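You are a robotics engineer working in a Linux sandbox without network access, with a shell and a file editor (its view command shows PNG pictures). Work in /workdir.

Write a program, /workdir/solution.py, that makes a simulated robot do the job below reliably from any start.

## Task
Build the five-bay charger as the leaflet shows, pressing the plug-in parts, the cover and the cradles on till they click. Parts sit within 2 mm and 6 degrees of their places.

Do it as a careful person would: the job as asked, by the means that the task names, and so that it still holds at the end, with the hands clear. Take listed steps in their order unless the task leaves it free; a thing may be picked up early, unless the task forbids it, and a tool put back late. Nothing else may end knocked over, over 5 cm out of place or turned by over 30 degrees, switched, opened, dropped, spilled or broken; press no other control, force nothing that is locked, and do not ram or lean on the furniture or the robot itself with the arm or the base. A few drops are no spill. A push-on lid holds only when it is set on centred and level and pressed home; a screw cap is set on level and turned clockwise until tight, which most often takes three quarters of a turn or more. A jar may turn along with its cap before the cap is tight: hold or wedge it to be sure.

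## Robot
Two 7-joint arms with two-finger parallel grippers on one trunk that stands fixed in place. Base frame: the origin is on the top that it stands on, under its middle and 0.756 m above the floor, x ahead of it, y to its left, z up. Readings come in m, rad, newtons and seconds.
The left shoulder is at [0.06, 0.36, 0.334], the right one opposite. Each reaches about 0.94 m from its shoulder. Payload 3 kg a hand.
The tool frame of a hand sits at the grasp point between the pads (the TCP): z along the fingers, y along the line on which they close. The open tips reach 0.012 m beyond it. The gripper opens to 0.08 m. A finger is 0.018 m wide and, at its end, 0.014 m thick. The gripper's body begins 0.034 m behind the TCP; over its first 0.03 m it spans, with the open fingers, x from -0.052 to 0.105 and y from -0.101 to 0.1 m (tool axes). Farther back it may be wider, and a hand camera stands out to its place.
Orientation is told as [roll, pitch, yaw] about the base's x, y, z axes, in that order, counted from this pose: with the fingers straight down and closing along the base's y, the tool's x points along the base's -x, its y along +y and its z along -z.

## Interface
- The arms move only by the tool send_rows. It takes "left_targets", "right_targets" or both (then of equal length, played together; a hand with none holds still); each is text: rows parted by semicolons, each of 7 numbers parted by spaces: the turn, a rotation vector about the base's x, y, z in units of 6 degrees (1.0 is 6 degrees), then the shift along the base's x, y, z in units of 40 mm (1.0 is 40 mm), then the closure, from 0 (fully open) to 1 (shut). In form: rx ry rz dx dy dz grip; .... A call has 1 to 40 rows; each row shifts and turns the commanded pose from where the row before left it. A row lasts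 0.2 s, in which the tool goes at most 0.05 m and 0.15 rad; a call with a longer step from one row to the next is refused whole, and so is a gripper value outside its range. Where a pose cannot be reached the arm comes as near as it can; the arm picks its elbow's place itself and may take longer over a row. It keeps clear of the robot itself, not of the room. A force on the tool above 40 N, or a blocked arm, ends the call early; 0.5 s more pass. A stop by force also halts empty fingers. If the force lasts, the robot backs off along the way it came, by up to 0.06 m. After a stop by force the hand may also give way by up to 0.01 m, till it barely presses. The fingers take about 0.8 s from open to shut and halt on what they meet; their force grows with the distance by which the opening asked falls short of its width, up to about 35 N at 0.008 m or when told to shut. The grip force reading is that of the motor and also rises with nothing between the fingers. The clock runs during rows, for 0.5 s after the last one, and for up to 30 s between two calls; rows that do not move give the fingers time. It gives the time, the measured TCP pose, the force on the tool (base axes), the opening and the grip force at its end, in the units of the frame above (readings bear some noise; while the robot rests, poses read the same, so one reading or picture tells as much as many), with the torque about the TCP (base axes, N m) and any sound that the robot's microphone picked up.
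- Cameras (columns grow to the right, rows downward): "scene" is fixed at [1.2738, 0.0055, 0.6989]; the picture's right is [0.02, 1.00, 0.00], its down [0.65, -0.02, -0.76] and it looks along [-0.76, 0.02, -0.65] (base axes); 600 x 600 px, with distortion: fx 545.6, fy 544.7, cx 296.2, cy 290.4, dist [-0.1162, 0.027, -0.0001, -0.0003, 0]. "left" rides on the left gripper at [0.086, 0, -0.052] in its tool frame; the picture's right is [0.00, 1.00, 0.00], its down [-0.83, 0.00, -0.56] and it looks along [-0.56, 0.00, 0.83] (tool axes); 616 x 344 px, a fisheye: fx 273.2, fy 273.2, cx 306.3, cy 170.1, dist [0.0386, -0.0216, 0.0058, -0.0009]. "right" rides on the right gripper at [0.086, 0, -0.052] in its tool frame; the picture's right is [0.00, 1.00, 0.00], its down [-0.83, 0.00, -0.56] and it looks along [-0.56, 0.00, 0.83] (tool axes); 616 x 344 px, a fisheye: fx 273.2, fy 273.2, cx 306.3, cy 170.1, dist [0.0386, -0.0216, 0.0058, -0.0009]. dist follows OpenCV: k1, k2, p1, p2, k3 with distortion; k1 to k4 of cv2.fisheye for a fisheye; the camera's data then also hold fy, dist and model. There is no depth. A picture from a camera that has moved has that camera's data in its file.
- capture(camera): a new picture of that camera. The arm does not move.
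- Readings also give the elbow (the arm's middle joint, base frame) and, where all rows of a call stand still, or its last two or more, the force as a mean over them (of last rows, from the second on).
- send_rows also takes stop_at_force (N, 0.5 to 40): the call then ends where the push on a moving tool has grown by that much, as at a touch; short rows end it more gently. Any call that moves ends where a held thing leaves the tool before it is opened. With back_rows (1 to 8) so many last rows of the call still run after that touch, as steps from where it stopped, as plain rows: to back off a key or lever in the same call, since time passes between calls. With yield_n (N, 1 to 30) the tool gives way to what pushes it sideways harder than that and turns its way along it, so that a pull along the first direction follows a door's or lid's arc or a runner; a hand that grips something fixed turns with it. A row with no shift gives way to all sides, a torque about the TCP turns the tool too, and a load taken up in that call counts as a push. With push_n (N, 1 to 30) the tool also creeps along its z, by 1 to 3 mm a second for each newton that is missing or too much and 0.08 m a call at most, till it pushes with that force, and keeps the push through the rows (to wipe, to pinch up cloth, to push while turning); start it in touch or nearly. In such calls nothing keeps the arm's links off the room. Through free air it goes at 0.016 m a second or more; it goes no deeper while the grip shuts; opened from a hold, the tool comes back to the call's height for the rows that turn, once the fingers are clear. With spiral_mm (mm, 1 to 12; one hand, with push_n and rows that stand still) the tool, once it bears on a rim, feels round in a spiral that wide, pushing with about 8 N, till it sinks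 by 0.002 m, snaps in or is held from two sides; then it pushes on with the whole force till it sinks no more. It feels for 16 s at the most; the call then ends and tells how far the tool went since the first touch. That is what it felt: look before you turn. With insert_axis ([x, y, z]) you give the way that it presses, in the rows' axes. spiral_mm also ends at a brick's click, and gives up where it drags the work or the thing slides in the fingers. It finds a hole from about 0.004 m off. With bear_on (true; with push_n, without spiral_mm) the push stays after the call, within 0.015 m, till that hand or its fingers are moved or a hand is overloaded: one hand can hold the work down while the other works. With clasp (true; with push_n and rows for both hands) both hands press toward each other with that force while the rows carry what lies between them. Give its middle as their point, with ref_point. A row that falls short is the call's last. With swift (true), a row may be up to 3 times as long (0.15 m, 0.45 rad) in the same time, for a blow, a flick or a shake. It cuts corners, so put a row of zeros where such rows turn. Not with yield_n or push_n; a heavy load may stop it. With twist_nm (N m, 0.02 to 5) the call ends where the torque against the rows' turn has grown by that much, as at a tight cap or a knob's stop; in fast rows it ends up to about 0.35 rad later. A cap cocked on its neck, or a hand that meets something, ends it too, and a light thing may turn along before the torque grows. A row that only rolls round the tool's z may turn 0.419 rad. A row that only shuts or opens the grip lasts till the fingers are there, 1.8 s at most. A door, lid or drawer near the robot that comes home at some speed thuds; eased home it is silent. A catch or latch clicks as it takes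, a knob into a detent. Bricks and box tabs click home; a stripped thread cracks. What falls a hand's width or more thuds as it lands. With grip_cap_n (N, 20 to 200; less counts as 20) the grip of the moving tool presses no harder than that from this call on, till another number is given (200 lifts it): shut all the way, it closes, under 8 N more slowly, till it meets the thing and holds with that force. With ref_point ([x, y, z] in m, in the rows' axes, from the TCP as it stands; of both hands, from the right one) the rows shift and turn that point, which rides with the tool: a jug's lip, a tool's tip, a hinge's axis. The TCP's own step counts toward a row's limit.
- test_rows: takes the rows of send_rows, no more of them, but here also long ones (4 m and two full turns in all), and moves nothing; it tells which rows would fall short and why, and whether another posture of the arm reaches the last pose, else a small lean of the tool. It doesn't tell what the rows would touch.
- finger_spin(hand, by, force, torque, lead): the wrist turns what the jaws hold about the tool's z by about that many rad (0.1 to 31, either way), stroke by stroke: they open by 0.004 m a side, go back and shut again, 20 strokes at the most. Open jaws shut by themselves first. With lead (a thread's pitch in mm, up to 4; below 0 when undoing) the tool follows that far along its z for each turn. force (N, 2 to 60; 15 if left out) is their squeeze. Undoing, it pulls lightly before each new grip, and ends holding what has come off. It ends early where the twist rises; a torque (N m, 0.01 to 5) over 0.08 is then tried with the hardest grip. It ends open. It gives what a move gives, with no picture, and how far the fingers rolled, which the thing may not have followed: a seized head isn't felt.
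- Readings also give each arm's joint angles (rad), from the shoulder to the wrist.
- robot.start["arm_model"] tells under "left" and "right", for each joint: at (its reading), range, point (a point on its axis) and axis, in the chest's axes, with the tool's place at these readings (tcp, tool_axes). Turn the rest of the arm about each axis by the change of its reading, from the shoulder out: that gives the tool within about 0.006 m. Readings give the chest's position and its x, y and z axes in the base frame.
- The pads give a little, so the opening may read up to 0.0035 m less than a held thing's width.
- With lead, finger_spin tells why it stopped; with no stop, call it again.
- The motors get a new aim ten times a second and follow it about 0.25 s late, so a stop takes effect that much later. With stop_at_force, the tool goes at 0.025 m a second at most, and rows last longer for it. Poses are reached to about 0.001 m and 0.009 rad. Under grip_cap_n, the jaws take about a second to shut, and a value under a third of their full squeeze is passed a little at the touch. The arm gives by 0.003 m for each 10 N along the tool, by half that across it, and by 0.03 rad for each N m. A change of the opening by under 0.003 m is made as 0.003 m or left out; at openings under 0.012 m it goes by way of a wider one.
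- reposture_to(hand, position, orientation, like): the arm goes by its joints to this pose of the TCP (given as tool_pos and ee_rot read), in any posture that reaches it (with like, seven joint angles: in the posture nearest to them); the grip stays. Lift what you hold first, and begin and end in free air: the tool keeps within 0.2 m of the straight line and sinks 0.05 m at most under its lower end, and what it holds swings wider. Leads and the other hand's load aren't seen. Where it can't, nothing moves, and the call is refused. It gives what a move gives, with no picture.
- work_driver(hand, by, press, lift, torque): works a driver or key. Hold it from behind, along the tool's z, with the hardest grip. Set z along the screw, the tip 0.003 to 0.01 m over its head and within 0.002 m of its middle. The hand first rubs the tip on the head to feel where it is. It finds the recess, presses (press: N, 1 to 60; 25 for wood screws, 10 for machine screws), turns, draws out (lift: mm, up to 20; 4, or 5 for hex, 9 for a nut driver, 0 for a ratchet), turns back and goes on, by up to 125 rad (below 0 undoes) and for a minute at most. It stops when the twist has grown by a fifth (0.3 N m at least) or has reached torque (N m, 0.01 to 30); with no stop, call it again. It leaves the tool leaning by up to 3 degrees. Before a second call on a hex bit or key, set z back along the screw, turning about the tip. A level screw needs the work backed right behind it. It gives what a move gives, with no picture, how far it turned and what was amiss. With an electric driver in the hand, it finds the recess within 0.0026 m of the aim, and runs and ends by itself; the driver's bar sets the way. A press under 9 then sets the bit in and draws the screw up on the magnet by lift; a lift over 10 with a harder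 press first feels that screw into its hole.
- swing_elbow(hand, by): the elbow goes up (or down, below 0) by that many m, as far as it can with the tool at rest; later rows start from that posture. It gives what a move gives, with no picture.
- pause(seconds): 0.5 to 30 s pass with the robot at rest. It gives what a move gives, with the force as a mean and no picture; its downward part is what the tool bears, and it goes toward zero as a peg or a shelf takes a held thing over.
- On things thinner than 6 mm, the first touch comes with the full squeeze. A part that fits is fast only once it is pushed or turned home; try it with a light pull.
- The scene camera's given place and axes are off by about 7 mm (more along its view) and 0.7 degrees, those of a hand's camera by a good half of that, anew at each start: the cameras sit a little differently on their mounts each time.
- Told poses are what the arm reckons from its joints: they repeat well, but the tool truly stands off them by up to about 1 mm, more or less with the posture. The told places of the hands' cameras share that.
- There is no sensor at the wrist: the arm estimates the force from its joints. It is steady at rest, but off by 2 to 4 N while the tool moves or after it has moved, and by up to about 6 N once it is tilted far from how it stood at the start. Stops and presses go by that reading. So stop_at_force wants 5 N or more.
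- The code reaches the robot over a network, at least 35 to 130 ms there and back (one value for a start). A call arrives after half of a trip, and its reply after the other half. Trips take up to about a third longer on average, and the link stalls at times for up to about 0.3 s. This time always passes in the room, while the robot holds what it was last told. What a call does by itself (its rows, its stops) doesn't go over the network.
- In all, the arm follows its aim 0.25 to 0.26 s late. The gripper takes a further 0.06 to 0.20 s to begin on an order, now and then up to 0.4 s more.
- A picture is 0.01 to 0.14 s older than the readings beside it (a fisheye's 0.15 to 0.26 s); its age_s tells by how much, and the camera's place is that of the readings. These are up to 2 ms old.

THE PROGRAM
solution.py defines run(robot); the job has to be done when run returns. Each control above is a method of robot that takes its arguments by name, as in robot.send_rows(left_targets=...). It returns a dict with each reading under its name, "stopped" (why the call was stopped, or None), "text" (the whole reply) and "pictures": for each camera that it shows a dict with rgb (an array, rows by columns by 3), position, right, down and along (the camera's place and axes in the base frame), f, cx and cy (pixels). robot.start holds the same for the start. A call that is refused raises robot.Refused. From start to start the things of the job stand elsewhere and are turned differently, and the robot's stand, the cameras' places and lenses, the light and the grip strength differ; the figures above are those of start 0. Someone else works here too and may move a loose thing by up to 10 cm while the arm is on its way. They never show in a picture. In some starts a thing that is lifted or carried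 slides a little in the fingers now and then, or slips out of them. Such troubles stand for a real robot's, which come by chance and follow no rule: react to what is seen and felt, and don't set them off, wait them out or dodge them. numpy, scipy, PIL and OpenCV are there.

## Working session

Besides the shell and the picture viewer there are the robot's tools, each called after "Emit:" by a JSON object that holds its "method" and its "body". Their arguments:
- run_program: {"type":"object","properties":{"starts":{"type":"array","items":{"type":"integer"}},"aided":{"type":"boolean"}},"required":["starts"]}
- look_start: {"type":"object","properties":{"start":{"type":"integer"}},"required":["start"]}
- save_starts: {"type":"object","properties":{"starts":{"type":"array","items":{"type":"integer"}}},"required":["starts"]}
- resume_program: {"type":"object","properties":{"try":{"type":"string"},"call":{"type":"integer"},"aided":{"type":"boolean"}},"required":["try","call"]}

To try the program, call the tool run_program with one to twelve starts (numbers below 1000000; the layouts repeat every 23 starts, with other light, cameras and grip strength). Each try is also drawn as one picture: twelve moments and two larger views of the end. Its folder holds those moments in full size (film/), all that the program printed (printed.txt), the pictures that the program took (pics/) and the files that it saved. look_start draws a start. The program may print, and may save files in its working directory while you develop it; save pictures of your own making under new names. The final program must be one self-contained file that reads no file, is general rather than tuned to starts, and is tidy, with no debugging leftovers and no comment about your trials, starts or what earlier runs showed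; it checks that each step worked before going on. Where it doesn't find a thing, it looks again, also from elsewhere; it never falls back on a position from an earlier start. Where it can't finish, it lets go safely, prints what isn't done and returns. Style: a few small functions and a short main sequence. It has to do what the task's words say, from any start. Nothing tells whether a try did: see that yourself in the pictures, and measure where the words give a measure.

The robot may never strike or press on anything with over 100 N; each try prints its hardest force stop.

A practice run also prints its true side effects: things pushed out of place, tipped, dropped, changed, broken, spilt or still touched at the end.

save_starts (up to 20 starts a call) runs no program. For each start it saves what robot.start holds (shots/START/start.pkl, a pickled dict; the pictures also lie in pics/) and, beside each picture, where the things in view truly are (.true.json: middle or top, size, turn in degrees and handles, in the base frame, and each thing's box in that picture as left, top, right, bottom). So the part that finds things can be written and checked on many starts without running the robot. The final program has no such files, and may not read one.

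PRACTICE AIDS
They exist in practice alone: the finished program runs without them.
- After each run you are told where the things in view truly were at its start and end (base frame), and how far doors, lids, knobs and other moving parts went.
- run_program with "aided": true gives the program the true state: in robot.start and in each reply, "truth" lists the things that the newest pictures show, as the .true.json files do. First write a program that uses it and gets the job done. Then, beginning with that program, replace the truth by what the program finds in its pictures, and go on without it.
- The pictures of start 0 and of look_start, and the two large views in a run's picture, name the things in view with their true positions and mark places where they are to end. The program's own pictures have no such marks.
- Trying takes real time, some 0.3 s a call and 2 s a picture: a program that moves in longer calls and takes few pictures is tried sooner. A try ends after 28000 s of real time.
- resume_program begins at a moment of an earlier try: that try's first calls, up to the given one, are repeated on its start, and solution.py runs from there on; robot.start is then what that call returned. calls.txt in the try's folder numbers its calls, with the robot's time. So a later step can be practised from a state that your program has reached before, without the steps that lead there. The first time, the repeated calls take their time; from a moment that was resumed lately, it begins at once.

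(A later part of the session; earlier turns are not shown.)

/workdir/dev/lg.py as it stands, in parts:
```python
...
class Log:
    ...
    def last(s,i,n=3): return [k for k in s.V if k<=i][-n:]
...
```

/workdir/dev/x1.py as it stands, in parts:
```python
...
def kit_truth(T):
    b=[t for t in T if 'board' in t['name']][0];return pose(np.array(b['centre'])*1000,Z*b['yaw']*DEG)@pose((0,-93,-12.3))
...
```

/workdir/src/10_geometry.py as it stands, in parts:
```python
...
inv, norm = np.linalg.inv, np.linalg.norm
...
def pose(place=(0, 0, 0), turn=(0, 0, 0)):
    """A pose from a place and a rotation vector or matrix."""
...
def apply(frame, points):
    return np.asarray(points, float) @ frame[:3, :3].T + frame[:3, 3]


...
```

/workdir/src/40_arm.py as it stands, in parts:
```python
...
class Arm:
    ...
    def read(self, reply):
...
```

Emit:
{"method": "run_program", "body": {"starts": [5,15,17,1,3,4,9,13], "aided": true}}

```text
start 5: the program ran to its end; ended at 1458 s after 865 calls; force stops 1, the hardest at 57 N; side effects: none; picture: runs/016_start5/film.png
truly, at the start (base frame, m): power inlet middle [0.336, -0.004, 0.009], turned -88.0 degrees; ballast bar middle [0.3, 0.102, 0.007], turned -23.0 degrees; ballast bar middle [0.678, 0.367, 0.007], turned -139.0 degrees; charger circuit board middle [0.55, 0.161, 0.014], turned 38.0 degrees; contact block middle [0.809, 0.244, 0.008], turned 70.0 degrees; contact block middle [0.839, 0.21, 0.008], turned 106.0 degrees; contact block middle [0.608, 0.153, 0.008], turned -141.0 degrees; contact block middle [0.773, 0.139, 0.008], turned -18.0 degrees; contact block middle [0.762, 0.309, 0.008], turned -131.0 degrees; controller module middle [0.89, 0.349, 0.0], turned 29.0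 degrees; charger cover middle [0.498, 0.227, 0.016], turned 38.0 degrees; charger cradle middle [0.568, -0.033, 0.016], turned -11.0 degrees; charger cradle middle [0.372, -0.124, 0.016], turned 111.0 degrees; charger cradle middle [0.411, -0.178, 0.011], turned -52.0 degrees; charger cradle middle [0.412, 0.004, 0.016], turned 38.0 degrees; charger cradle middle [0.24, -0.022, 0.015], turned 161.0 degrees
truly, at the end (base frame, m): power inlet middle [0.702, 0.161, 0.014], turned 38.0 degrees; contact block middle [0.603, 0.092, 0.03], turned 38.0 degrees; contact block middle [0.64, 0.12, 0.03], turned -142.0 degrees; contact block middle [0.531, 0.035, 0.03], turned -142.0 degrees; contact block middle [0.567, 0.064, 0.03], turned 38.0 degrees; charger cover middle [0.607, 0.087, 0.028], turned 38.0 degrees; charger cradle middle [0.679, 0.144, 0.048], turned 39.0 degrees; charger cradle middle [0.607, 0.087, 0.048], turned 38.0 degrees; charger cradle middle [0.643, 0.115, 0.048], turned 38.0 degrees; charger cradle middle [0.534, 0.03, 0.048], turned 38.0 degrees; charger cradle middle [0.571, 0.058, 0.048], turned 38.0 degrees
Setback: the fingers missed the contact block.
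Setback: the contact block slipped out of the fingers.
The charger is built.

start 15: the program ran to its end; ended at 1505 s after 921 calls; force stops 0; side effects: none; picture: runs/016_start15/film.png
truly, at the start (base frame, m): power inlet middle [0.276, 0.122, 0.007], turned 125.0 degrees; ballast bar middle [0.375, 0.097, 0.004], turned 174.0 degrees; ballast bar middle [0.735, 0.325, 0.004], turned 36.0 degrees; charger circuit board middle [0.558, 0.174, 0.012], turned 32.0 degrees; contact block middle [0.738, 0.209, 0.005], turned 163.0 degrees; contact block middle [0.834, 0.116, -0.004], turned 19.0 degrees; contact block middle [0.915, 0.184, -0.003], turned -145.0 degrees; contact block middle [0.798, 0.155, 0.005], turned -7.0 degrees; contact block middle [0.836, 0.194, 0.005], turned -54.0 degrees; controller module middle [0.766, 0.414, 0.006], turned -155.0 degrees; charger cover middle [0.542, 0.257, 0.013], turned -145.0 degrees; charger cradle middle [0.495, -0.057, 0.014], turned -145.0 degrees; charger cradle middle [0.439, -0.086, 0.014], turned 118.0 degrees; charger cradle middle [0.349, -0.158, 0.01], turned 162.0 degrees; charger cradle middle [0.244, 0.04, 0.014], turned 123.0 degrees; charger cradle middle [0.674, 0.064, 0.014], turned 122.0 degrees
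truly, at the end (base frame, m): power inlet middle [0.71, 0.16, 0.012], turned 32.0 degrees; contact block middle [0.528, 0.05, 0.028], turned -148.0 degrees; contact block middle [0.567, 0.075, 0.028], turned 32.0 degrees; contact block middle [0.605, 0.1, 0.028], turned 32.0 degrees; charger cover middle [0.608, 0.095, 0.025], turned 32.0 degrees; charger cradle middle [0.686, 0.144, 0.045], turned 32.0 degrees; charger cradle middle [0.531, 0.045, 0.045], turned 33.0 degrees; charger cradle middle [0.647, 0.119, 0.045], turned 32.0 degrees; charger cradle middle [0.569, 0.07, 0.045], turned 32.0 degrees; charger cradle middle [0.608, 0.095, 0.045], turned 32.0 degrees
Setback: the circuit board slipped out of the fingers.
Setback: the contact block slipped out of the fingers.
Setback: the contact block slipped out of the fingers.
Setback: the cover slipped out of the fingers.
Setback: the cradle slipped out of the fingers.
The charger is built.

start 17: the program ran to its end; ended at 1409 s after 804 calls; force stops 0; side effects: none; picture: runs/016_start17/film.png
truly, at the start (base frame, m): power inlet middle [0.309, -0.255, 0.007], turned 29.0 degrees; ballast bar middle [0.306, -0.012, 0.005], turned -146.0 degrees; ballast bar middle [0.687, 0.12, 0.005], turned -86.0 degrees; charger circuit board middle [0.492, -0.037, 0.012], turned 14.0 degrees; contact block middle [0.669, -0.152, 0.006], turned -139.0 degrees; contact block middle [0.731, 0.032, 0.006], turned 55.0 degrees; contact block middle [0.863, 0.041, -0.003], turned -13.0 degrees; contact block middle [0.68, -0.014, 0.006], turned -166.0 degrees; contact block middle [0.649, -0.046, 0.006], turned -30.0 degrees; controller module middle [0.807, 0.097, 0.007], turned 130.0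 degrees; charger cover middle [0.471, 0.045, 0.013], turned 14.0 degrees; charger cradle middle [0.345, -0.193, 0.014], turned 14.0 degrees; charger cradle middle [0.276, -0.182, 0.014], turned -111.0 degrees; charger cradle middle [0.213, -0.226, 0.014], turned 14.0 degrees; charger cradle middle [0.607, -0.19, 0.012], turned 142.0 degrees; charger cradle middle [0.171, -0.076, 0.014], turned -114.0 degrees
truly, at the end (base frame, m): power inlet middle [0.631, -0.098, 0.012], turned 14.0 degrees; contact block middle [0.513, -0.122, 0.029], turned 15.0 degrees; contact block middle [0.468, -0.133, 0.03], turned -166.0 degrees; contact block middle [0.557, -0.11, 0.029], turned -166.0 degrees; contact block middle [0.424, -0.145, 0.03], turned -166.0 degrees; charger cover middle [0.514, -0.128, 0.026], turned 14.0 degrees; charger cradle middle [0.558, -0.117, 0.045], turned 14.0 degrees; charger cradle middle [0.469, -0.139, 0.045], turned 14.0 degrees; charger cradle middle [0.514, -0.128, 0.045], turned 14.0 degrees; charger cradle middle [0.603, -0.106, 0.045], turned 14.0 degrees; charger cradle middle [0.424, -0.15, 0.045], turned 14.0 degrees
Setback: stopped (left hand): the arm was blocked (forearm on something outside); the commanded pose is now the measured one.
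The charger is built.

start 1: the program ran to its end; ended at 1678 s after 1019 calls; force stops 0; side effects: none; picture: runs/016_start1/film.png
truly, at the start (base frame, m): power inlet middle [0.489, 0.076, 0.009], turned 60.0 degrees; ballast bar middle [0.366, 0.093, 0.007], turned 146.0 degrees; ballast bar middle [0.715, 0.38, 0.007], turned 107.0 degrees; charger circuit board middle [0.587, 0.172, 0.014], turned 33.0 degrees; contact block middle [0.838, 0.12, -0.001], turned 80.0 degrees; contact block middle [0.867, 0.163, 0.008], turned 57.0 degrees; contact block middle [0.822, 0.384, 0.008], turned -46.0 degrees; contact block middle [0.711, 0.266, 0.008], turned 85.0 degrees; contact block middle [0.844, 0.253, 0.008], turned -112.0 degrees; controller module middle [0.865, 0.338, 0.009], turned 51.0 degrees; charger cover middle [0.532, 0.235, 0.016], turned 33.0 degrees; charger cradle middle [0.556, -0.043, 0.017], turned -68.0 degrees; charger cradle middle [0.443, -0.061, 0.017], turned 33.0 degrees; charger cradle middle [0.384, -0.172, 0.011], turned 100.0 degrees; charger cradle middle [0.457, 0.041, 0.017], turned 33.0 degrees; charger cradle middle [0.278, 0.036, 0.017], turned 1.0 degrees
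truly, at the end (base frame, m): power inlet middle [0.739, 0.161, 0.014], turned 33.0 degrees; contact block middle [0.713, 0.15, 0.031], turned 33.0 degrees; contact block middle [0.675, 0.125, 0.031], turned 33.0 degrees; contact block middle [0.598, 0.075, 0.032], turned 33.0 degrees; contact block middle [0.559, 0.05, 0.032], turned -147.0 degrees; contact block middle [0.636, 0.1, 0.031], turned 33.0 degrees; charger cover middle [0.638, 0.095, 0.028], turned 33.0 degrees; charger cradle middle [0.561, 0.045, 0.048], turned 34.0 degrees; charger cradle middle [0.677, 0.121, 0.048], turned 33.0 degrees; charger cradle middle [0.715, 0.146, 0.048], turned 33.0 degrees; charger cradle middle [0.638, 0.095, 0.048], turned 33.0 degrees; charger cradle middle [0.6, 0.07, 0.048], turned 33.0 degrees
Setback: the cradle does not go into its seat.
Setback: the cradle is not home.
Setback: the cradle does not go into its seat.
Setback: the cradle is not home.
Setback: the cradle is not home.
Setback: the cradle does not go into its seat.
Setback: the cradle does not go into its seat.
Setback: the cradle does not go into its seat.
The charger is built.

start 3: the program ran to its end; ended at 1668 s after 1045 calls; force stops 1, the hardest at 51 N; side effects: none; picture: runs/016_start3/film.png
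truly, at the start (base frame, m): power inlet middle [0.235, -0.114, 0.007], turned 113.0 degrees; ballast bar middle [0.289, -0.041, 0.005], turned 138.0 degrees; ballast bar middle [0.65, 0.071, 0.005], turned -72.0 degrees; charger circuit board middle [0.483, -0.034, 0.012], turned 15.0 degrees; contact block middle [0.7, 0.032, 0.006], turned 66.0 degrees; contact block middle [0.674, -0.172, -0.002], turned -173.0 degrees; contact block middle [0.753, 0.069, 0.006], turned -111.0 degrees; contact block middle [0.716, -0.137, 0.006], turned 46.0 degrees; contact block middle [0.772, -0.164, -0.003], turned -46.0 degrees; controller module middle [0.751, 0.016, 0.007], turned -19.0 degrees; charger cover middle [0.462, 0.047, 0.013], turned 15.0 degrees; charger cradle middle [0.342, -0.229, 0.014], turned 116.0 degrees; charger cradle middle [0.176, -0.099, 0.014], turned -179.0 degrees; charger cradle middle [0.218, -0.268, 0.014], turned -48.0 degrees; charger cradle middle [0.335, -0.106, 0.014], turned -170.0 degrees; charger cradle middle [0.426, -0.237, 0.01], turned 70.0 degrees
truly, at the end (base frame, m): power inlet middle [0.624, -0.093, 0.012], turned 15.0 degrees; charger circuit board middle [0.508, -0.124, 0.017], turned 15.0 degrees; contact block middle [0.418, -0.141, 0.028], turned 15.0 degrees; charger cover middle [0.508, -0.123, 0.026], turned 15.0 degrees; charger cradle middle [0.463, -0.135, 0.045], turned 15.0 degrees; charger cradle middle [0.508, -0.123, 0.045], turned 15.0 degrees; charger cradle middle [0.218, -0.27, 0.014], turned -42.0 degrees; charger cradle middle [0.552, -0.112, 0.045], turned 15.0 degrees; charger cradle middle [0.597, -0.1, 0.045], turned 15.0 degrees
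Setback: the fingers missed the cradle.
Setback: the fingers missed the cradle.
Setback: the fingers missed the cradle.
Setback: the fingers missed the cradle.
Setback: the fingers missed the cradle.
Setback: the fingers missed the cradle.
Setback: the fingers missed the cradle.
Setback: the fingers missed the cradle.
Setback: the fingers missed the cradle.
Setback: the fingers missed the cradle.
Setback: the fingers missed the cradle.
Stopped, as a cradle could not be built in. Not built in: 1 cradle.

start 4: the program ran to its end; ended at 1140 s after 725 calls; force stops 0; side effects: none; picture: runs/016_start4/film.png
truly, at the start (base frame, m): power inlet middle [0.305, 0.038, 0.015], turned -147.0 degrees; ballast bar middle [0.355, 0.086, 0.013], turned -161.0 degrees; ballast bar middle [0.682, 0.407, 0.013], turned -73.0 degrees; charger circuit board middle [0.56, 0.217, 0.02], turned 52.0 degrees; contact block middle [0.844, 0.238, 0.005], turned -14.0 degrees; contact block middle [0.821, 0.267, 0.01], turned -150.0 degrees; contact block middle [0.776, 0.508, 0.006], turned -51.0 degrees; contact block middle [0.661, 0.362, 0.014], turned 35.0 degrees; contact block middle [0.721, 0.35, 0.014], turned 48.0 degrees; controller module middle [0.841, 0.362, 0.015], turned 175.0 degrees; charger cover middle [0.494, 0.268, 0.021], turned 52.0 degrees; charger cradle middle [0.671, 0.102, 0.022], turned 133.0 degrees; charger cradle middle [0.554, -0.028, 0.022], turned 132.0 degrees; charger cradle middle [0.413, -0.062, 0.022], turned -108.0 degrees; charger cradle middle [0.479, 0.072, 0.022], turned 124.0 degrees; charger cradle middle [0.469, -0.136, 0.022], turned -50.0 degrees
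truly, at the end (base frame, m): power inlet middle [0.709, 0.254, 0.02], turned 52.0 degrees; contact block middle [0.63, 0.162, 0.036], turned 52.0 degrees; contact block middle [0.601, 0.126, 0.036], turned 52.0 degrees; contact block middle [0.573, 0.09, 0.036], turned -127.0 degrees; charger cover middle [0.634, 0.159, 0.033], turned 52.0 degrees; charger cradle middle [0.691, 0.231, 0.053], turned 52.0 degrees; charger cradle middle [0.634, 0.159, 0.053], turned 52.0 degrees; charger cradle middle [0.663, 0.195, 0.053], turned 52.0 degrees; charger cradle middle [0.577, 0.087, 0.053], turned 52.0 degrees; charger cradle middle [0.606, 0.123, 0.053], turned 52.0 degrees
Setback: the power inlet no longer lies where it was.
Setback: the contact block is not home.
The charger is built.

start 9: the program ran to its end; ended at 1249 s after 745 calls; force stops 0; side effects: none; picture: runs/016_start9/film.png
truly, at the start (base frame, m): power inlet middle [0.45, 0.118, 0.013], turned 46.0 degrees; ballast bar middle [0.391, 0.119, 0.01], turned 31.0 degrees; ballast bar middle [0.744, 0.393, 0.01], turned -105.0 degrees; charger circuit board middle [0.572, 0.206, 0.018], turned 36.0 degrees; contact block middle [0.776, 0.286, 0.011], turned -59.0 degrees; contact block middle [0.862, 0.199, 0.002], turned -78.0 degrees; contact block middle [0.883, 0.352, 0.011], turned 14.0 degrees; contact block middle [0.803, 0.136, 0.002], turned -151.0 degrees; contact block middle [0.886, 0.214, 0.003], turned 175.0 degrees; controller module middle [0.731, 0.126, 0.012], turned -11.0 degrees; charger cover middle [0.522, 0.273, 0.019], turned 36.0 degrees; charger cradle middle [0.56, -0.027, 0.016], turned 32.0 degrees; charger cradle middle [0.331,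 0.049, 0.02], turned -162.0 degrees; charger cradle middle [0.402, -0.147, 0.016], turned 56.0 degrees; charger cradle middle [0.271, 0.1, 0.02], turned 29.0 degrees; charger cradle middle [0.355, -0.026, 0.02], turned -151.0 degrees
truly, at the end (base frame, m): power inlet middle [0.724, 0.202, 0.018], turned 36.0 degrees; contact block middle [0.66, 0.163, 0.034], turned 36.0 degrees; contact block middle [0.549, 0.081, 0.034], turned -144.0 degrees; contact block middle [0.586, 0.108, 0.034], turned 36.0 degrees; contact block middle [0.698, 0.19, 0.034], turned 36.0 degrees; contact block middle [0.623, 0.136, 0.034], turned -144.0 degrees; charger cover middle [0.627, 0.131, 0.031], turned 36.0 degrees; charger cradle middle [0.701, 0.185, 0.051], turned 36.0 degrees; charger cradle middle [0.664, 0.158, 0.051], turned 36.0 degrees; charger cradle middle [0.589, 0.104, 0.051], turned 37.0 degrees; charger cradle middle [0.552, 0.076, 0.051], turned 36.0 degrees; charger cradle middle [0.627, 0.131, 0.051], turned 37.0 degrees
Setback: stopped (left hand): the arm was blocked (forearm on something outside); the commanded pose is now the measured one.
The charger is built.

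start 13: the program ran to its end; ended at 1186 s after 760 calls; force stops 0; side effects: none; picture: runs/016_start13/film.png
truly, at the start (base frame, m): power inlet middle [0.196, 0.034, 0.009], turned -6.0 degrees; ballast bar middle [0.295, 0.026, 0.007], turned 27.0 degrees; ballast bar middle [0.667, 0.299, 0.007], turned 86.0 degrees; charger circuit board middle [0.509, 0.116, 0.014], turned 31.0 degrees; contact block middle [0.768, 0.046, -0.001], turned -114.0 degrees; contact block middle [0.689, 0.2, 0.008], turned 164.0 degrees; contact block middle [0.647, -0.01, 0.0], turned -152.0 degrees; contact block middle [0.808, 0.06, -0.001], turned 84.0 degrees; contact block middle [0.839, 0.079, -0.001], turned 144.0 degrees; controller module middle [0.736, 0.31, 0.009], turned 98.0 degrees; charger cover middle [0.474, 0.196, 0.016], turned 22.0 degrees; charger cradle middle [0.414, -0.076, 0.017], turned 31.0 degrees; charger cradle middle [0.345, -0.148, 0.017], turned -108.0 degrees; charger cradle middle [0.454, -0.13, 0.011], turned -58.0 degrees; charger cradle middle [0.357, -0.016, 0.017], turned -3.0 degrees; charger cradle middle [0.236, 0.079, 0.017], turned 76.0 degrees
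truly, at the end (base frame, m): power inlet middle [0.662, 0.097, 0.014], turned 30.0 degrees; contact block middle [0.633, 0.087, 0.031], turned 31.0 degrees; contact block middle [0.594, 0.063, 0.031], turned -149.0 degrees; contact block middle [0.475, -0.007, 0.031], turned -148.0 degrees; contact block middle [0.554, 0.04, 0.031], turned 31.0 degrees; contact block middle [0.515, 0.016, 0.031], turned 31.0 degrees; charger cover middle [0.558, 0.035, 0.028], turned 31.0 degrees; charger cradle middle [0.558, 0.035, 0.048], turned 31.0 degrees; charger cradle middle [0.597, 0.058, 0.048], turned 31.0 degrees; charger cradle middle [0.637, 0.082, 0.048], turned 31.0 degrees; charger cradle middle [0.478, -0.012, 0.048], turned 31.0 degrees; charger cradle middle [0.518, 0.012, 0.048], turned 31.0 degrees
The charger is built.
```

```bash
cd /workdir; cat dev/n.sh; for r in 5 15 17 1 3 4 9 13; do echo == $r; grep -h -E 'TROUBLE|REFUSED|leant|stopped|knock' runs/016_start$r/notes.txt | cut -c1-230 | head -14; done
```

```text
# n.sh run from to : compact notes
sed 's/array(//g; s/np.float64(//g; s/)//g; s/  */ /g; s/\[ /[/g; s/ \]/]/g; s/\. / /g; s/\([ \[-]\)0\./\1./g' runs/$1*/notes.txt | awk -F'[][]' -v a=${2:-0} -v b=${3:-99999} '$2>=a && $2<=b' | grep -v survey | cut -c1-${4:-330}
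== 5
[287] TEXT ["stopped in row 10 (left hand): the force on the tool changed by as much as was asked; the commanded pose now lies on the row's line, as far along as the tool got"]
[288] TEXT ['the left tool went since the first touch: [-0.0028, 0.0012, -0.0008]', 'stopped in row 12 (left hand): it sank and bears again, or is held from two sides; the commanded pose is now the measured one']
[292] TEXT ['heard: snap', 'stopped in row 8 (left hand): the force on the tool passed its limit at 57 N (the readings are from after the stop); the commanded pose is now the measured one']
[410] TROUBLE the fingers missed the contact block
[425] TEXT ['stopped in row 2 (left hand): the held thing left the tool; the commanded pose is now the measured one']
[425] TROUBLE the contact block slipped out of the fingers
[503] TEXT ["stopped in row 12 (left hand): the force on the tool changed by as much as was asked; the commanded pose now lies on the row's line, as far along as the tool got"]
[504] TEXT ['the left tool went since the first touch: [-0.0033, -0.0013, -0.0037]', 'heard: snap', 'stopped in row 12 (left hand): it sank and bears again, or is held from two sides; the commanded pose is now the measured one']
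[644] TEXT ['the left tool went since the first touch: [0.0, 0.0008, -0.0034]', 'heard: snap', 'stopped in row 9 (left hand): it sank and bears again, or is held from two sides; the commanded pose is now the measured one']
[743] TEXT ["stopped in row 12 (left hand): the force on the tool changed by as much as was asked; the commanded pose now lies on the row's line, as far along as the tool got"]
[779] TEXT ["stopped in row 10 (left hand): the force on the tool changed by as much as was asked; the commanded pose now lies on the row's line, as far along as the tool got"]
[780] TEXT ['the left tool went since the first touch: [-0.0035, 0.0008, -0.0029]', 'stopped in row 12 (left hand): it sank and bears again, or is held from two sides; the commanded pose is now the measured one']
[853] TEXT ["stopped in row 13 (left hand): the force on the tool changed by as much as was asked; the commanded pose now lies on the row's line, as far along as the tool got"]
== 15
[175] TEXT ['stopped in row 6 (left hand): the held thing left the tool; the commanded pose is now the measured one']
[175] TROUBLE the circuit board slipped out of the fingers
[201] TEXT ["stopped in row 14 (left hand): the force on the tool changed by as much as was asked; the commanded pose now lies on the row's line, as far along as the tool got"]
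[202] TEXT ['the left tool went since the first touch: [-0.0025, -0.0009, -0.0005]', 'stopped in row 12 (left hand): it sank and bears again, or is held from two sides; the commanded pose is now the measured one']
[235] TEXT ["stopped in row 12 (left hand): the force on the tool changed by as much as was asked; the commanded pose now lies on the row's line, as far along as the tool got"]
[236] TEXT ['the left tool went since the first touch: [0.0023, 0.0012, -0.0012]', 'stopped in row 12 (left hand): it sank and bears again, or is held from two sides; the commanded pose is now the measured one']
[372] REFUSED reposture_to it found no way there; nothing moved
[406] TEXT ["stopped in row 12 (left hand): the force on the tool changed by as much as was asked; the commanded pose now lies on the row's line, as far along as the tool got"]
[407] TEXT ['the left tool went since the first touch: [-0.0001, 0.0003, -0.0034]', 'heard: snap', 'stopped in row 8 (left hand): it sank and bears again, or is held from two sides; the commanded pose is now the measured one']
[432] TEXT ['stopped (left hand): the held thing left the tool; the commanded pose is now the measured one']
[432] TROUBLE the contact block slipped out of the fingers
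[510] REFUSED reposture_to it found no way there; nothing moved
[512] TEXT ['stopped (left hand): the held thing left the tool; the commanded pose is now the measured one']
[512] TROUBLE the contact block slipped out of the fingers
== 17
[328] REFUSED reposture_to it found no way there; nothing moved
[336] TEXT ["stopped in row 13 (right hand): the force on the tool changed by as much as was asked; the commanded pose now lies on the row's line, as far along as the tool got"]
[471] TEXT ["stopped in row 12 (right hand): the force on the tool changed by as much as was asked; the commanded pose now lies on the row's line, as far along as the tool got"]
[472] TEXT ['the right tool went since the first touch: [-0.0017, -0.0018, -0.0036]', 'heard: snap', 'stopped in row 12 (right hand): it sank and bears again, or is held from two sides; the commanded pose is now the measured one']
[497] REFUSED reposture_to it found no way there; nothing moved
[498] REFUSED reposture_to it found no way there; nothing moved
[501] REFUSED reposture_to it found no way there; nothing moved
[528] TEXT ['the left forearm leant on something, up to 32 N', 'stopped (left hand): the arm was blocked (forearm on something outside); the commanded pose is now the measured one']
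[528] TROUBLE stopped (left hand): the arm was blocked (forearm on something outside); the commanded pose is now the measured one
[529] TEXT ['the left forearm leant on something, up to 21 N']
[585] TEXT ["stopped in row 12 (right hand): the force on the tool changed by as much as was asked; the commanded pose now lies on the row's line, as far along as the tool got"]
[586] TEXT ['the right tool went since the first touch: [-0.0006, -0.0001, -0.004]', 'heard: snap', 'stopped in row 12 (right hand): it sank and bears again, or is held from two sides; the commanded pose is now the measured one']
[683] TEXT ["stopped in row 12 (right hand): the force on the tool changed by as much as was asked; the commanded pose now lies on the row's line, as far along as the tool got"]
[718] TEXT ["stopped in row 13 (right hand): the force on the tool changed by as much as was asked; the commanded pose now lies on the row's line, as far along as the tool got"]
== 1
[210] TEXT ["stopped in row 12 (left hand): the force on the tool changed by as much as was asked; the commanded pose now lies on the row's line, as far along as the tool got"]
[211] TEXT ['the left tool went since the first touch: [-0.0024, -0.0001, -0.0016]', 'stopped in row 12 (left hand): it sank and bears again, or is held from two sides; the commanded pose is now the measured one']
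[344] TEXT ["stopped in row 11 (left hand): the force on the tool changed by as much as was asked; the commanded pose now lies on the row's line, as far along as the tool got"]
[345] TEXT ['the left tool went since the first touch: [-0.0017, -0.0009, 0.0002]', 'stopped in row 12 (left hand): it sank and bears again, or is held from two sides; the commanded pose is now the measured one']
[563] TEXT ["stopped in row 12 (left hand): the force on the tool changed by as much as was asked; the commanded pose now lies on the row's line, as far along as the tool got"]
[564] TEXT ['the left tool went since the first touch: [-0.0028, 0.0012, -0.0023]', 'stopped in row 12 (left hand): it sank and bears again, or is held from two sides; the commanded pose is now the measured one']
[627] TEXT ["stopped in row 13 (left hand): the force on the tool changed by as much as was asked; the commanded pose now lies on the row's line, as far along as the tool got"]
[628] TEXT ['the left tool went since the first touch: [0.0003, 0.0036, 0.0]', 'stopped in row 12 (left hand): it sank and bears again, or is held from two sides; the commanded pose is now the measured one']
[629] TROUBLE the cradle does not go into its seat
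[666] TEXT ["stopped in row 13 (left hand): the force on the tool changed by as much as was asked; the commanded pose now lies on the row's line, as far along as the tool got"]
[667] TEXT ['the left tool went since the first touch: [-0.0031, 0.0007, 0.0001]', 'stopped in row 12 (left hand): it sank and bears again, or is held from two sides; the commanded pose is now the measured one']
[678] TROUBLE the cradle is not home
[700] TEXT ["stopped in row 12 (left hand): the force on the tool changed by as much as was asked; the commanded pose now lies on the row's line, as far along as the tool got"]
[701] TEXT ['the left tool went since the first touch: [0.0008, 0.0015, -0.0026]', 'stopped in row 12 (left hand): it sank and bears again, or is held from two sides; the commanded pose is now the measured one']
== 3
[214] TEXT ["stopped in row 12 (right hand): the force on the tool changed by as much as was asked; the commanded pose now lies on the row's line, as far along as the tool got"]
[215] TEXT ['the right tool went since the first touch: [-0.0016, -0.0029, 0.0]', 'stopped in row 12 (right hand): it sank and bears again, or is held from two sides; the commanded pose is now the measured one']
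[217] TEXT ['heard: snap', 'stopped in row 11 (right hand): the force on the tool passed its limit at 51 N (the readings are from after the stop); the commanded pose is now the measured one']
[240] REFUSED reposture_to it found no way there; nothing moved
[271] TEXT ["stopped in row 14 (right hand): the force on the tool changed by as much as was asked; the commanded pose now lies on the row's line, as far along as the tool got"]
[405] TEXT ["stopped in row 14 (right hand): the force on the tool changed by as much as was asked; the commanded pose now lies on the row's line, as far along as the tool got"]
[406] TEXT ['the right tool went since the first touch: [-0.0014, -0.0037, 0.0002]', 'stopped in row 12 (right hand): it sank and bears again, or is held from two sides; the commanded pose is now the measured one']
[469] TEXT ["stopped in row 11 (right hand): the force on the tool changed by as much as was asked; the commanded pose now lies on the row's line, as far along as the tool got"]
[470] TEXT ['the right tool went since the first touch: [-0.0029, -0.0011, -0.0026]', 'stopped in row 12 (right hand): it sank and bears again, or is held from two sides; the commanded pose is now the measured one']
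[531] TEXT ["stopped in row 13 (right hand): the force on the tool changed by as much as was asked; the commanded pose now lies on the row's line, as far along as the tool got"]
[550] REFUSED reposture_to it found no way there; nothing moved
[638] TEXT ["stopped in row 11 (right hand): the force on the tool changed by as much as was asked; the commanded pose now lies on the row's line, as far along as the tool got"]
[639] TEXT ['the right tool went since the first touch: [-0.0016, -0.001, -0.0026]', 'stopped in row 12 (right hand): it sank and bears again, or is held from two sides; the commanded pose is now the measured one']
[676] TEXT ["stopped in row 10 (right hand): the force on the tool changed by as much as was asked; the commanded pose now lies on the row's line, as far along as the tool got"]
== 4
[70] TROUBLE the power inlet no longer lies where it was
[234] TEXT ["stopped in row 10 (left hand): the force on the tool changed by as much as was asked; the commanded pose now lies on the row's line, as far along as the tool got"]
[235] TEXT ['the left tool went since the first touch: [-0.0009, -0.002, -0.0018]', 'stopped in row 12 (left hand): it sank and bears again, or is held from two sides; the commanded pose is now the measured one']
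[272] TEXT ["stopped in row 11 (left hand): the force on the tool changed by as much as was asked; the commanded pose now lies on the row's line, as far along as the tool got"]
[273] TEXT ['the left tool went since the first touch: [-0.0009, -0.0009, -0.0026]', 'stopped in row 12 (left hand): it sank and bears again, or is held from two sides; the commanded pose is now the measured one']
[378] TROUBLE the contact block is not home
[581] TEXT ["stopped in row 13 (left hand): the force on the tool changed by as much as was asked; the commanded pose now lies on the row's line, as far along as the tool got"]
[582] TEXT ['the left tool went since the first touch: [-0.0021, 0.0005, -0.0024]', 'stopped in row 12 (left hand): it sank and bears again, or is held from two sides; the commanded pose is now the measured one']
[619] TEXT ["stopped in row 11 (left hand): the force on the tool changed by as much as was asked; the commanded pose now lies on the row's line, as far along as the tool got"]
[620] TEXT ['the left tool went since the first touch: [-0.0023, 0.0006, -0.0026]', 'stopped in row 12 (left hand): it sank and bears again, or is held from two sides; the commanded pose is now the measured one']
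[653] TEXT ['heard: snap', "stopped in row 13 (left hand): the force on the tool changed by as much as was asked; the commanded pose now lies on the row's line, as far along as the tool got"]
[713] TEXT ["stopped in row 11 (left hand): the force on the tool changed by as much as was asked; the commanded pose now lies on the row's line, as far along as the tool got"]
== 9
[180] TEXT ["stopped in row 11 (left hand): the force on the tool changed by as much as was asked; the commanded pose now lies on the row's line, as far along as the tool got"]
[181] TEXT ['the left tool went since the first touch: [-0.0008, 0.0024, -0.0007]', 'stopped in row 12 (left hand): it sank and bears again, or is held from two sides; the commanded pose is now the measured one']
[212] TEXT ["stopped in row 13 (left hand): the force on the tool changed by as much as was asked; the commanded pose now lies on the row's line, as far along as the tool got"]
[325] TEXT ["stopped in row 13 (left hand): the force on the tool changed by as much as was asked; the commanded pose now lies on the row's line, as far along as the tool got"]
[402] TEXT ['the left forearm leant on something, up to 7 N']
[403] TEXT ['the left forearm leant on something, up to 7 N']
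[438] TEXT ["stopped in row 12 (left hand): the force on the tool changed by as much as was asked; the commanded pose now lies on the row's line, as far along as the tool got"]
[485] TEXT ['the left forearm leant on something, up to 34 N', 'stopped (left hand): the arm was blocked (forearm on something outside); the commanded pose is now the measured one']
[485] TROUBLE stopped (left hand): the arm was blocked (forearm on something outside); the commanded pose is now the measured one
[486] TEXT ['the left forearm leant on something, up to 14 N']
[539] TEXT ["stopped in row 13 (left hand): the force on the tool changed by as much as was asked; the commanded pose now lies on the row's line, as far along as the tool got"]
[667] TEXT ["stopped in row 13 (left hand): the force on the tool changed by as much as was asked; the commanded pose now lies on the row's line, as far along as the tool got"]
[699] TEXT ["stopped in row 14 (left hand): the force on the tool changed by as much as was asked; the commanded pose now lies on the row's line, as far along as the tool got"]
[700] TEXT ['the left tool went since the first touch: [-0.0022, 0.0006, -0.0027]', 'stopped in row 12 (left hand): it sank and bears again, or is held from two sides; the commanded pose is now the measured one']
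== 13
[210] TEXT ["stopped in row 12 (left hand): the force on the tool changed by as much as was asked; the commanded pose now lies on the row's line, as far along as the tool got"]
[211] TEXT ['the left tool went since the first touch: [-0.0023, 0.002, -0.0037]', 'heard: snap', 'stopped in row 12 (left hand): it sank and bears again, or is held from two sides; the commanded pose is now the measured one']
[270] TEXT ["stopped in row 13 (left hand): the force on the tool changed by as much as was asked; the commanded pose now lies on the row's line, as far along as the tool got"]
[542] TEXT ["stopped in row 13 (left hand): the force on the tool changed by as much as was asked; the commanded pose now lies on the row's line, as far along as the tool got"]
[543] TEXT ['the left tool went since the first touch: [-0.0039, 0.0, 0.0002]', 'stopped in row 12 (left hand): it sank and bears again, or is held from two sides; the commanded pose is now the measured one']
[684] TEXT ["stopped in row 12 (left hand): the force on the tool changed by as much as was asked; the commanded pose now lies on the row's line, as far along as the tool got"]
```

```bash
cd /workdir && for r in 17 1 13 4; do echo == $r; grep -h SEATED runs/016_start$r/notes.txt | sed 's/SEATED//; s/  */ /g' | cut -c1-90; done
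```

```text
== 17
[93] power inlet [-0.21 2.25 -0.11 0.1 0.12 -0.12] 0.64
[125] ballast bar [ 0.76 0.22 -0.25 -0.08 -0.08 0.58] 0.68
[164] ballast bar [ 1.11 -0.12 0.03 0.44 0.1 0.61] 0.7
[197] circuit board [ 0.26 -0. -0.16 0.71 0.14 0.09] 0.71
[227] controller module [ 0.58 1.19 -1.38 0. -0.2 0.06] 0.6
[280] contact block [ 2.07 0.27 0.07 0.28 -0.16 0.38] 0.56
[347] contact block [ 0.97 -0.21 -0.1 -0.13 -0.25 0.44] 0.58
[406] contact block [ 1.72 -1.2 0.27 0.41 -0.19 0.14] 0.59
[484] contact block [ 0.98 -0.15 0.15 0.25 -0.12 0.53] 0.6
[598] contact block [ 0.9 0.35 -0.33 0.21 -0.29 0.6 ] 0.63
[629] cover [-3.15 0.01 -0.11 0.92 -0.65 0.61] 0.54
[660] cradle [-0.36 -0.58 -0.41 0.2 0.01 1.02] 0.74
[694] cradle [-0.85 -0.25 0.12 0.46 -0.12 0.33] 0.74
[729] cradle [-0.64 0.46 0. 0.02 -0.11 0.81] 0.69
[763] cradle [-0.11 0.27 -0.2 0.2 -0.23 0.95] 0.63
[803] cradle [-0.2 -0.37 0.38 -0.4 -0.02 1.33] 0.62
== 1
[91] power inlet [ 0.02 1.82 -0.18 -0.29 -0.51 -0.08] 0.72
[125] ballast bar [-0.28 -0.09 -0.03 0.28 -0.36 0.52] 0.72
[157] ballast bar [-0.17 -0.13 -0.05 0.42 -0.32 0.5 ] 0.71
[185] circuit board [ 0.02 0.03 -0.01 -0.05 -0.43 0.12] 0.67
[223] controller module [ 0.26 1.12 0.62 -0.14 -0.05 0.16] 0.61
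[277] contact block [ 2.14 -0.51 -1.01 0.03 -0.07 0.44] 0.58
[357] contact block [ 0.23 -1.57 -0.56 -0.14 -3.25 0.93] 0.45
[374] contact block [ 1.06 0.52 -0.16 0.55 -0.55 0.17] 0.71
[453] contact block [ 1.43 0.19 0.3 0.09 -0.26 0.32] 0.66
[515] contact block [ 0.86 0.39 -0.11 0.11 -0.13 0.48] 0.69
[576] contact block [ 0.65 -0.07 0.67 0.06 -0.21 0.46] 0.69
[608] cover [-0.05 -0.09 -0.11 -0.05 -0.09 -0.05] 0.6
[713] cradle [-0.07 0.13 -0.25 0.05 -0.05 0.92] 0.81
[812] cradle [-0.03 -0.27 -0.14 -0.15 -0.07 1.12] 0.8
[874] cradle [-0.57 -0.2 0.22 0.14 0.07 0.89] 0.75
[986] cradle [-0.3 0.46 0.18 -0.16 -0.03 0.97] 0.74
[1018] cradle [-0.39 0.22 -0.08 0.51 -0.17 1.02] 0.81
== 13
[93] power inlet [-0.13 1.69 -0.34 0. 0.09 -0.18] 0.67
[129] ballast bar [-0.14 0.07 -0.05 -0.29 0.19 0.46] 0.81
[161] ballast bar [-0.23 -0.1 0.02 -0.3 -0.37 0.48] 0.8
[189] circuit board [ 0.16 0.09 0.06 0.27 -0.27 0.11] 0.72
[223] controller module [-0.12 1.71 -0.42 0.17 0.15 0.49] 0.53
[283] contact block [ 0.65 -0.23 0.49 0.03 -0.02 0.3 ] 0.59
[319] contact block [-0.29 -0.09 0.28 0.1 0.2 0.16] 0.65
[395] contact block [-0.7 -0.16 0.2 0.01 0.03 0.51] 0.63
[476] contact block [-1.02 0.01 -0.19 0.03 0.12 0.66] 0.64
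[555] contact block [-0.44 0.69 0.27 -0.29 -0.05 0.28] 0.62
[593] cover [-0.07 -0.23 -0.12 0.19 -0.25 0.13] 0.6
[627] cradle [-0.38 -0.13 0.02 0. -0.03 0.83] 0.69
[659] cradle [-0.94 -0.75 -0.16 0.17 -0.23 0.59] 0.68
[695] cradle [-0.36 -0.24 0.04 -0.21 0.03 1.04] 0.7
[725] cradle [-0.43 0.28 0.02 0.75 -0.08 1.09] 0.66
[759] cradle [ 0.69 0.16 0.66 -0.42 -0.14 0.6 ] 0.69
== 4
[119] power inlet [-0. 1.6 0.44 0.17 -0.55 -0.08] 0.71
[153] ballast bar [-0.39 -0.14 -0.01 0.23 -0.41 0.48] 0.74
[185] ballast bar [-0.11 -0.15 0.22 -0.51 -0.27 0.47] 0.82
[213] circuit board [ 0.19 0.03 -0.08 0.57 0.25 0.06] 0.63
[247] controller module [0.6 1.05 0.81 0.11 0.08 0.4 ] 0.6
[285] contact block [-0.04 0. 0.6 -0. -0.03 0.27] 0.72
[341] contact block [ 0.42 -0.5 -0.5 0.12 0.11 0.15] 0.72
[411] contact block [ 0.01 0.01 0.09 0.45 -0.03 0.12] 0.76
[472] contact block [-0.51 0.13 0.09 0.05 0.12 0.43] 0.72
[526] contact block [-0.72 0.24 -0.14 -0.16 0.04 0.45] 0.68
[558] cover [ 0.19 0.15 0.07 -0.79 -0.25 -0.46] 0.59
[594] cradle [ 0.04 0.03 -0.04 -0.15 -0.09 0.84] 0.82
[632] cradle [ 0.47 0.12 -0.02 -0.16 -0.07 1.18] 0.8
[664] cradle [ 0.05 -0.03 0.07 -0.04 -0.16 0.81] 0.76
[694] cradle [ 0.3 0.21 0.26 -0.11 -0.04 1.07] 0.73
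[724] cradle [-0.43 -0.08 0.32 -0.32 0.04 1.01] 0.8
```

```bash
cd /workdir && cat > dev/n.sh <<'EOF'
# n.sh run from to : compact notes
sed -E 's/; the commanded pose[^"'"'"']*('"'"'s line, as far along as the tool got)?//; s/the force on the tool changed by as much as was asked/FORCE/; s/it sank and bears again, or is held from two sides/sank/; s/the (left|right) tool went since the first touch/went/; s/stopped in row ([0-9]+) \((l|r)[a-z]+ hand\)/stop \1/; s/contact |controller |circuit //g' runs/$1/notes.txt | sed 's/array(//g; s/np.float64(//g; s/)//g; s/  */ /g; s/\[ /[/g; s/ \]/]/g; s/\. / /g; s/\([ \[-]\)0\./\1./g' | awk -F'[][]' -v a=${2:-0} -v b=${3:-99999} '$2>=a && $2<=b' | grep -v survey | cut -c1-${4:-330}
EOF
cat > dev/tr.py <<'EOF'
# tr.py run name... : true pose (kit frame) of things near the base whenever it changes
exec(open('/workdir/dev/lg.py').read())
G=Log(sys.argv[1]);K=kit_truth(G.L[0][2]['truth']);last={}
for i,l in enumerate(G.L):
    for t in l[2].get('truth',[]):
        n=t['name'].split()[-1]
        if n in sys.argv[2:]:
            p=apply(inv(K),np.array(t['centre'])*1000)
            if abs(p[0])<135 and abs(p[1])<30 and p[2]<60:
                k=n+str(round(p[0]/46));o=last.get(k)
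                if o is None or abs(o[0]-p).max()>1.6 or o[0][2]!=p[2] or o[1]!=t['tilt']: print(i,k,'%.0f,%.0f,%.1f t%d;'%(*p,t['tilt']),end=' ');last[k]=p,t['tilt']
print()
EOF
python3 dev/tr.py 016_start1 board cover; python3 dev/tr.py 016_start17 board cover; bash dev/n.sh 016_start1 330 375 150
```

```text
170 board0 1,1,38.3 t0; 172 board0 0,-0,27.3 t0; 174 board0 1,-1,18.3 t0; 210 board0 1,-1,18.3 t1; 211 board0 -1,0,18.3 t1; 267 board0 1,-1,17.3 t1; 268 board0 1,-2,18.3 t1; 443 board0 1,-2,17.3 t1; 444 board0 1,-2,18.3 t1; 505 board0 1,-2,17.3 t1; 506 board0 1,-2,18.3 t1; 564 board0 0,-0,18.3 t1; 566 board0 -0,-1,17.3 t1; 567 board0 -0,-1,18.3 t1; 591 cover0 0,-0,46.3 t0; 592 cover0 0,-0,45.3 t0; 593 cover0 -1,0,33.3 t1; 595 cover0 -1,0,33.3 t0; 597 cover0 -0,-1,27.3 t0; 598 cover0 -0,-1,26.3 t0; 628 board0 2,-1,18.3 t1; 628 cover0 2,0,26.3 t0; 667 board0 -0,-1,18.3 t1; 667 cover0 -1,0,26.3 t0; 701 board0 3,-0,18.3 t1; 703 board0 2,-1,17.3 t0; 704 board0 2,-1,18.3 t0; 705 board0 2,-1,18.3 t1; 740 board0 0,-0,18.3 t1; 768 board0 2,-1,18.3 t1; 768 cover0 1,-1,26.3 t0; 772 board0 1,-2,17.3 t1; 773 board0 1,-2,18.3 t1; 774 board0 0,-0,18.3 t1; 774 cover0 -0,1,26.3 t0; 802 board0 1,-1,18.3 t0; 804 board0 1,-1,18.3 t1; 834 cover0 1,-1,26.3 t0; 934 cover0 -1,0,26.3 t0; 972 board0 2,0,18.3 t0; 976 board0 3,-0,18.3 t1; 
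178 board0 1,0,38.3 t0; 180 board0 1,1,26.3 t0; 184 board0 1,1,26.3 t1; 186 board0 1,1,17.3 t0; 216 board0 1,1,17.3 t2; 240 board0 1,1,18.3 t2; 270 board0 2,1,17.3 t1; 272 board0 2,1,18.3 t2; 336 board0 1,1,17.3 t1; 338 board0 1,1,17.3 t2; 360 board0 1,1,18.3 t2; 395 board0 1,1,18.3 t1; 396 board0 1,2,17.3 t1; 398 board0 1,2,17.3 t2; 419 board0 1,2,18.3 t2; 471 board0 1,2,17.3 t2; 472 board0 -0,0,17.3 t1; 476 board0 1,0,17.3 t2; 526 board0 1,0,18.3 t2; 585 board0 1,0,17.3 t2; 586 board0 1,1,17.3 t1; 590 board0 2,1,17.3 t2; 610 board0 2,1,18.3 t2; 614 cover0 -0,0,45.3 t0; 616 cover0 -0,0,33.3 t0; 618 cover0 1,0,27.3 t0; 619 cover0 1,0,25.3 t0; 620 cover0 1,0,26.3 t0; 650 cover0 1,0,25.3 t0; 651 cover0 1,0,26.3 t0; 684 cover0 1,0,25.3 t0; 685 cover0 1,0,26.3 t0; 719 cover0 1,0,25.3 t0; 720 cover0 1,0,26.3 t0; 753 cover0 1,0,25.3 t0; 754 cover0 1,0,26.3 t0; 789 board0 2,-0,17.3 t2; 790 board0 -0,0,18.3 t2; 792 cover0 -1,-1,25.3 t0; 793 cover0 -1,-1,26.3 t0; 
[333] inspect block [238.01 44.35 15.] 16 ([237.8, 44.1, 14.1], .77
[333] plan 4.39 left 12.0 [0 0 -10.] twist 0 tilt [0, 0, 0] [92 6 21.6] [0 0 1.]
[336] last look [0 .01 .04 .11 .16 .15] .65 .77 112
[338] gripped 12.0 11.0 [1.12 .56 .46] [-.2 2.3 3.]
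[341] load [-.04 0 .01 -.6 .18 -.75] .42 11.0 !!T[1.1 -2.8 -2.1] 4
[341] line [-.31 .05 -.9 .17 -2.73 -13.53] .83
[343] load [.03 0 -.01 -.03 .23 -.04] .42 11.0 !!T[1.3 -2 -1.5] 3
[343] line [.36 .13 .12 .12 -.41 .44] .7
[344] TEXT ["stop 11: FORCE"]
[344] down [-.23 -.3 -.12 .5 .05 4.37] [.8 .3 .8] 
[345] TEXT ['went: [-.0017, -.0009, .0002]', 'stop 12: sank']
[346] spiral [.2 -1.52 -.13 -1.4 -.85 2.17] [1.2 .7 .6]
[347] TEXT ['heard: snap']
[348] push [-.25 -2.08 -.14 -1.3 .15 .77] [.6 .2 30.] True [-.24 .08 -1.]
[357] SEATED block [.23 -1.57 -.56 -.14 -3.25 .93] .45
[357] plan 4.39 left 12.0 [0 0 -9.] twist 0 tilt [2, 0, 0] [92 6 21.6] [0 0 1.]
[360] last look [.23 -.12 .02 .66 -.05 -.52] .7 1.0 116
[362] gripped 12.0 11.0 [.42 .39 -.53] [-1.8 .5 .8]
[365] push [1.31 .24 -179.22 -1.2 -.15 -.53] [-2.8 -.7 31.4] True [-.24 .08 -1.]
[374] SEATED block [1.06 .52 -.16 .55 -.55 .17] .71
```

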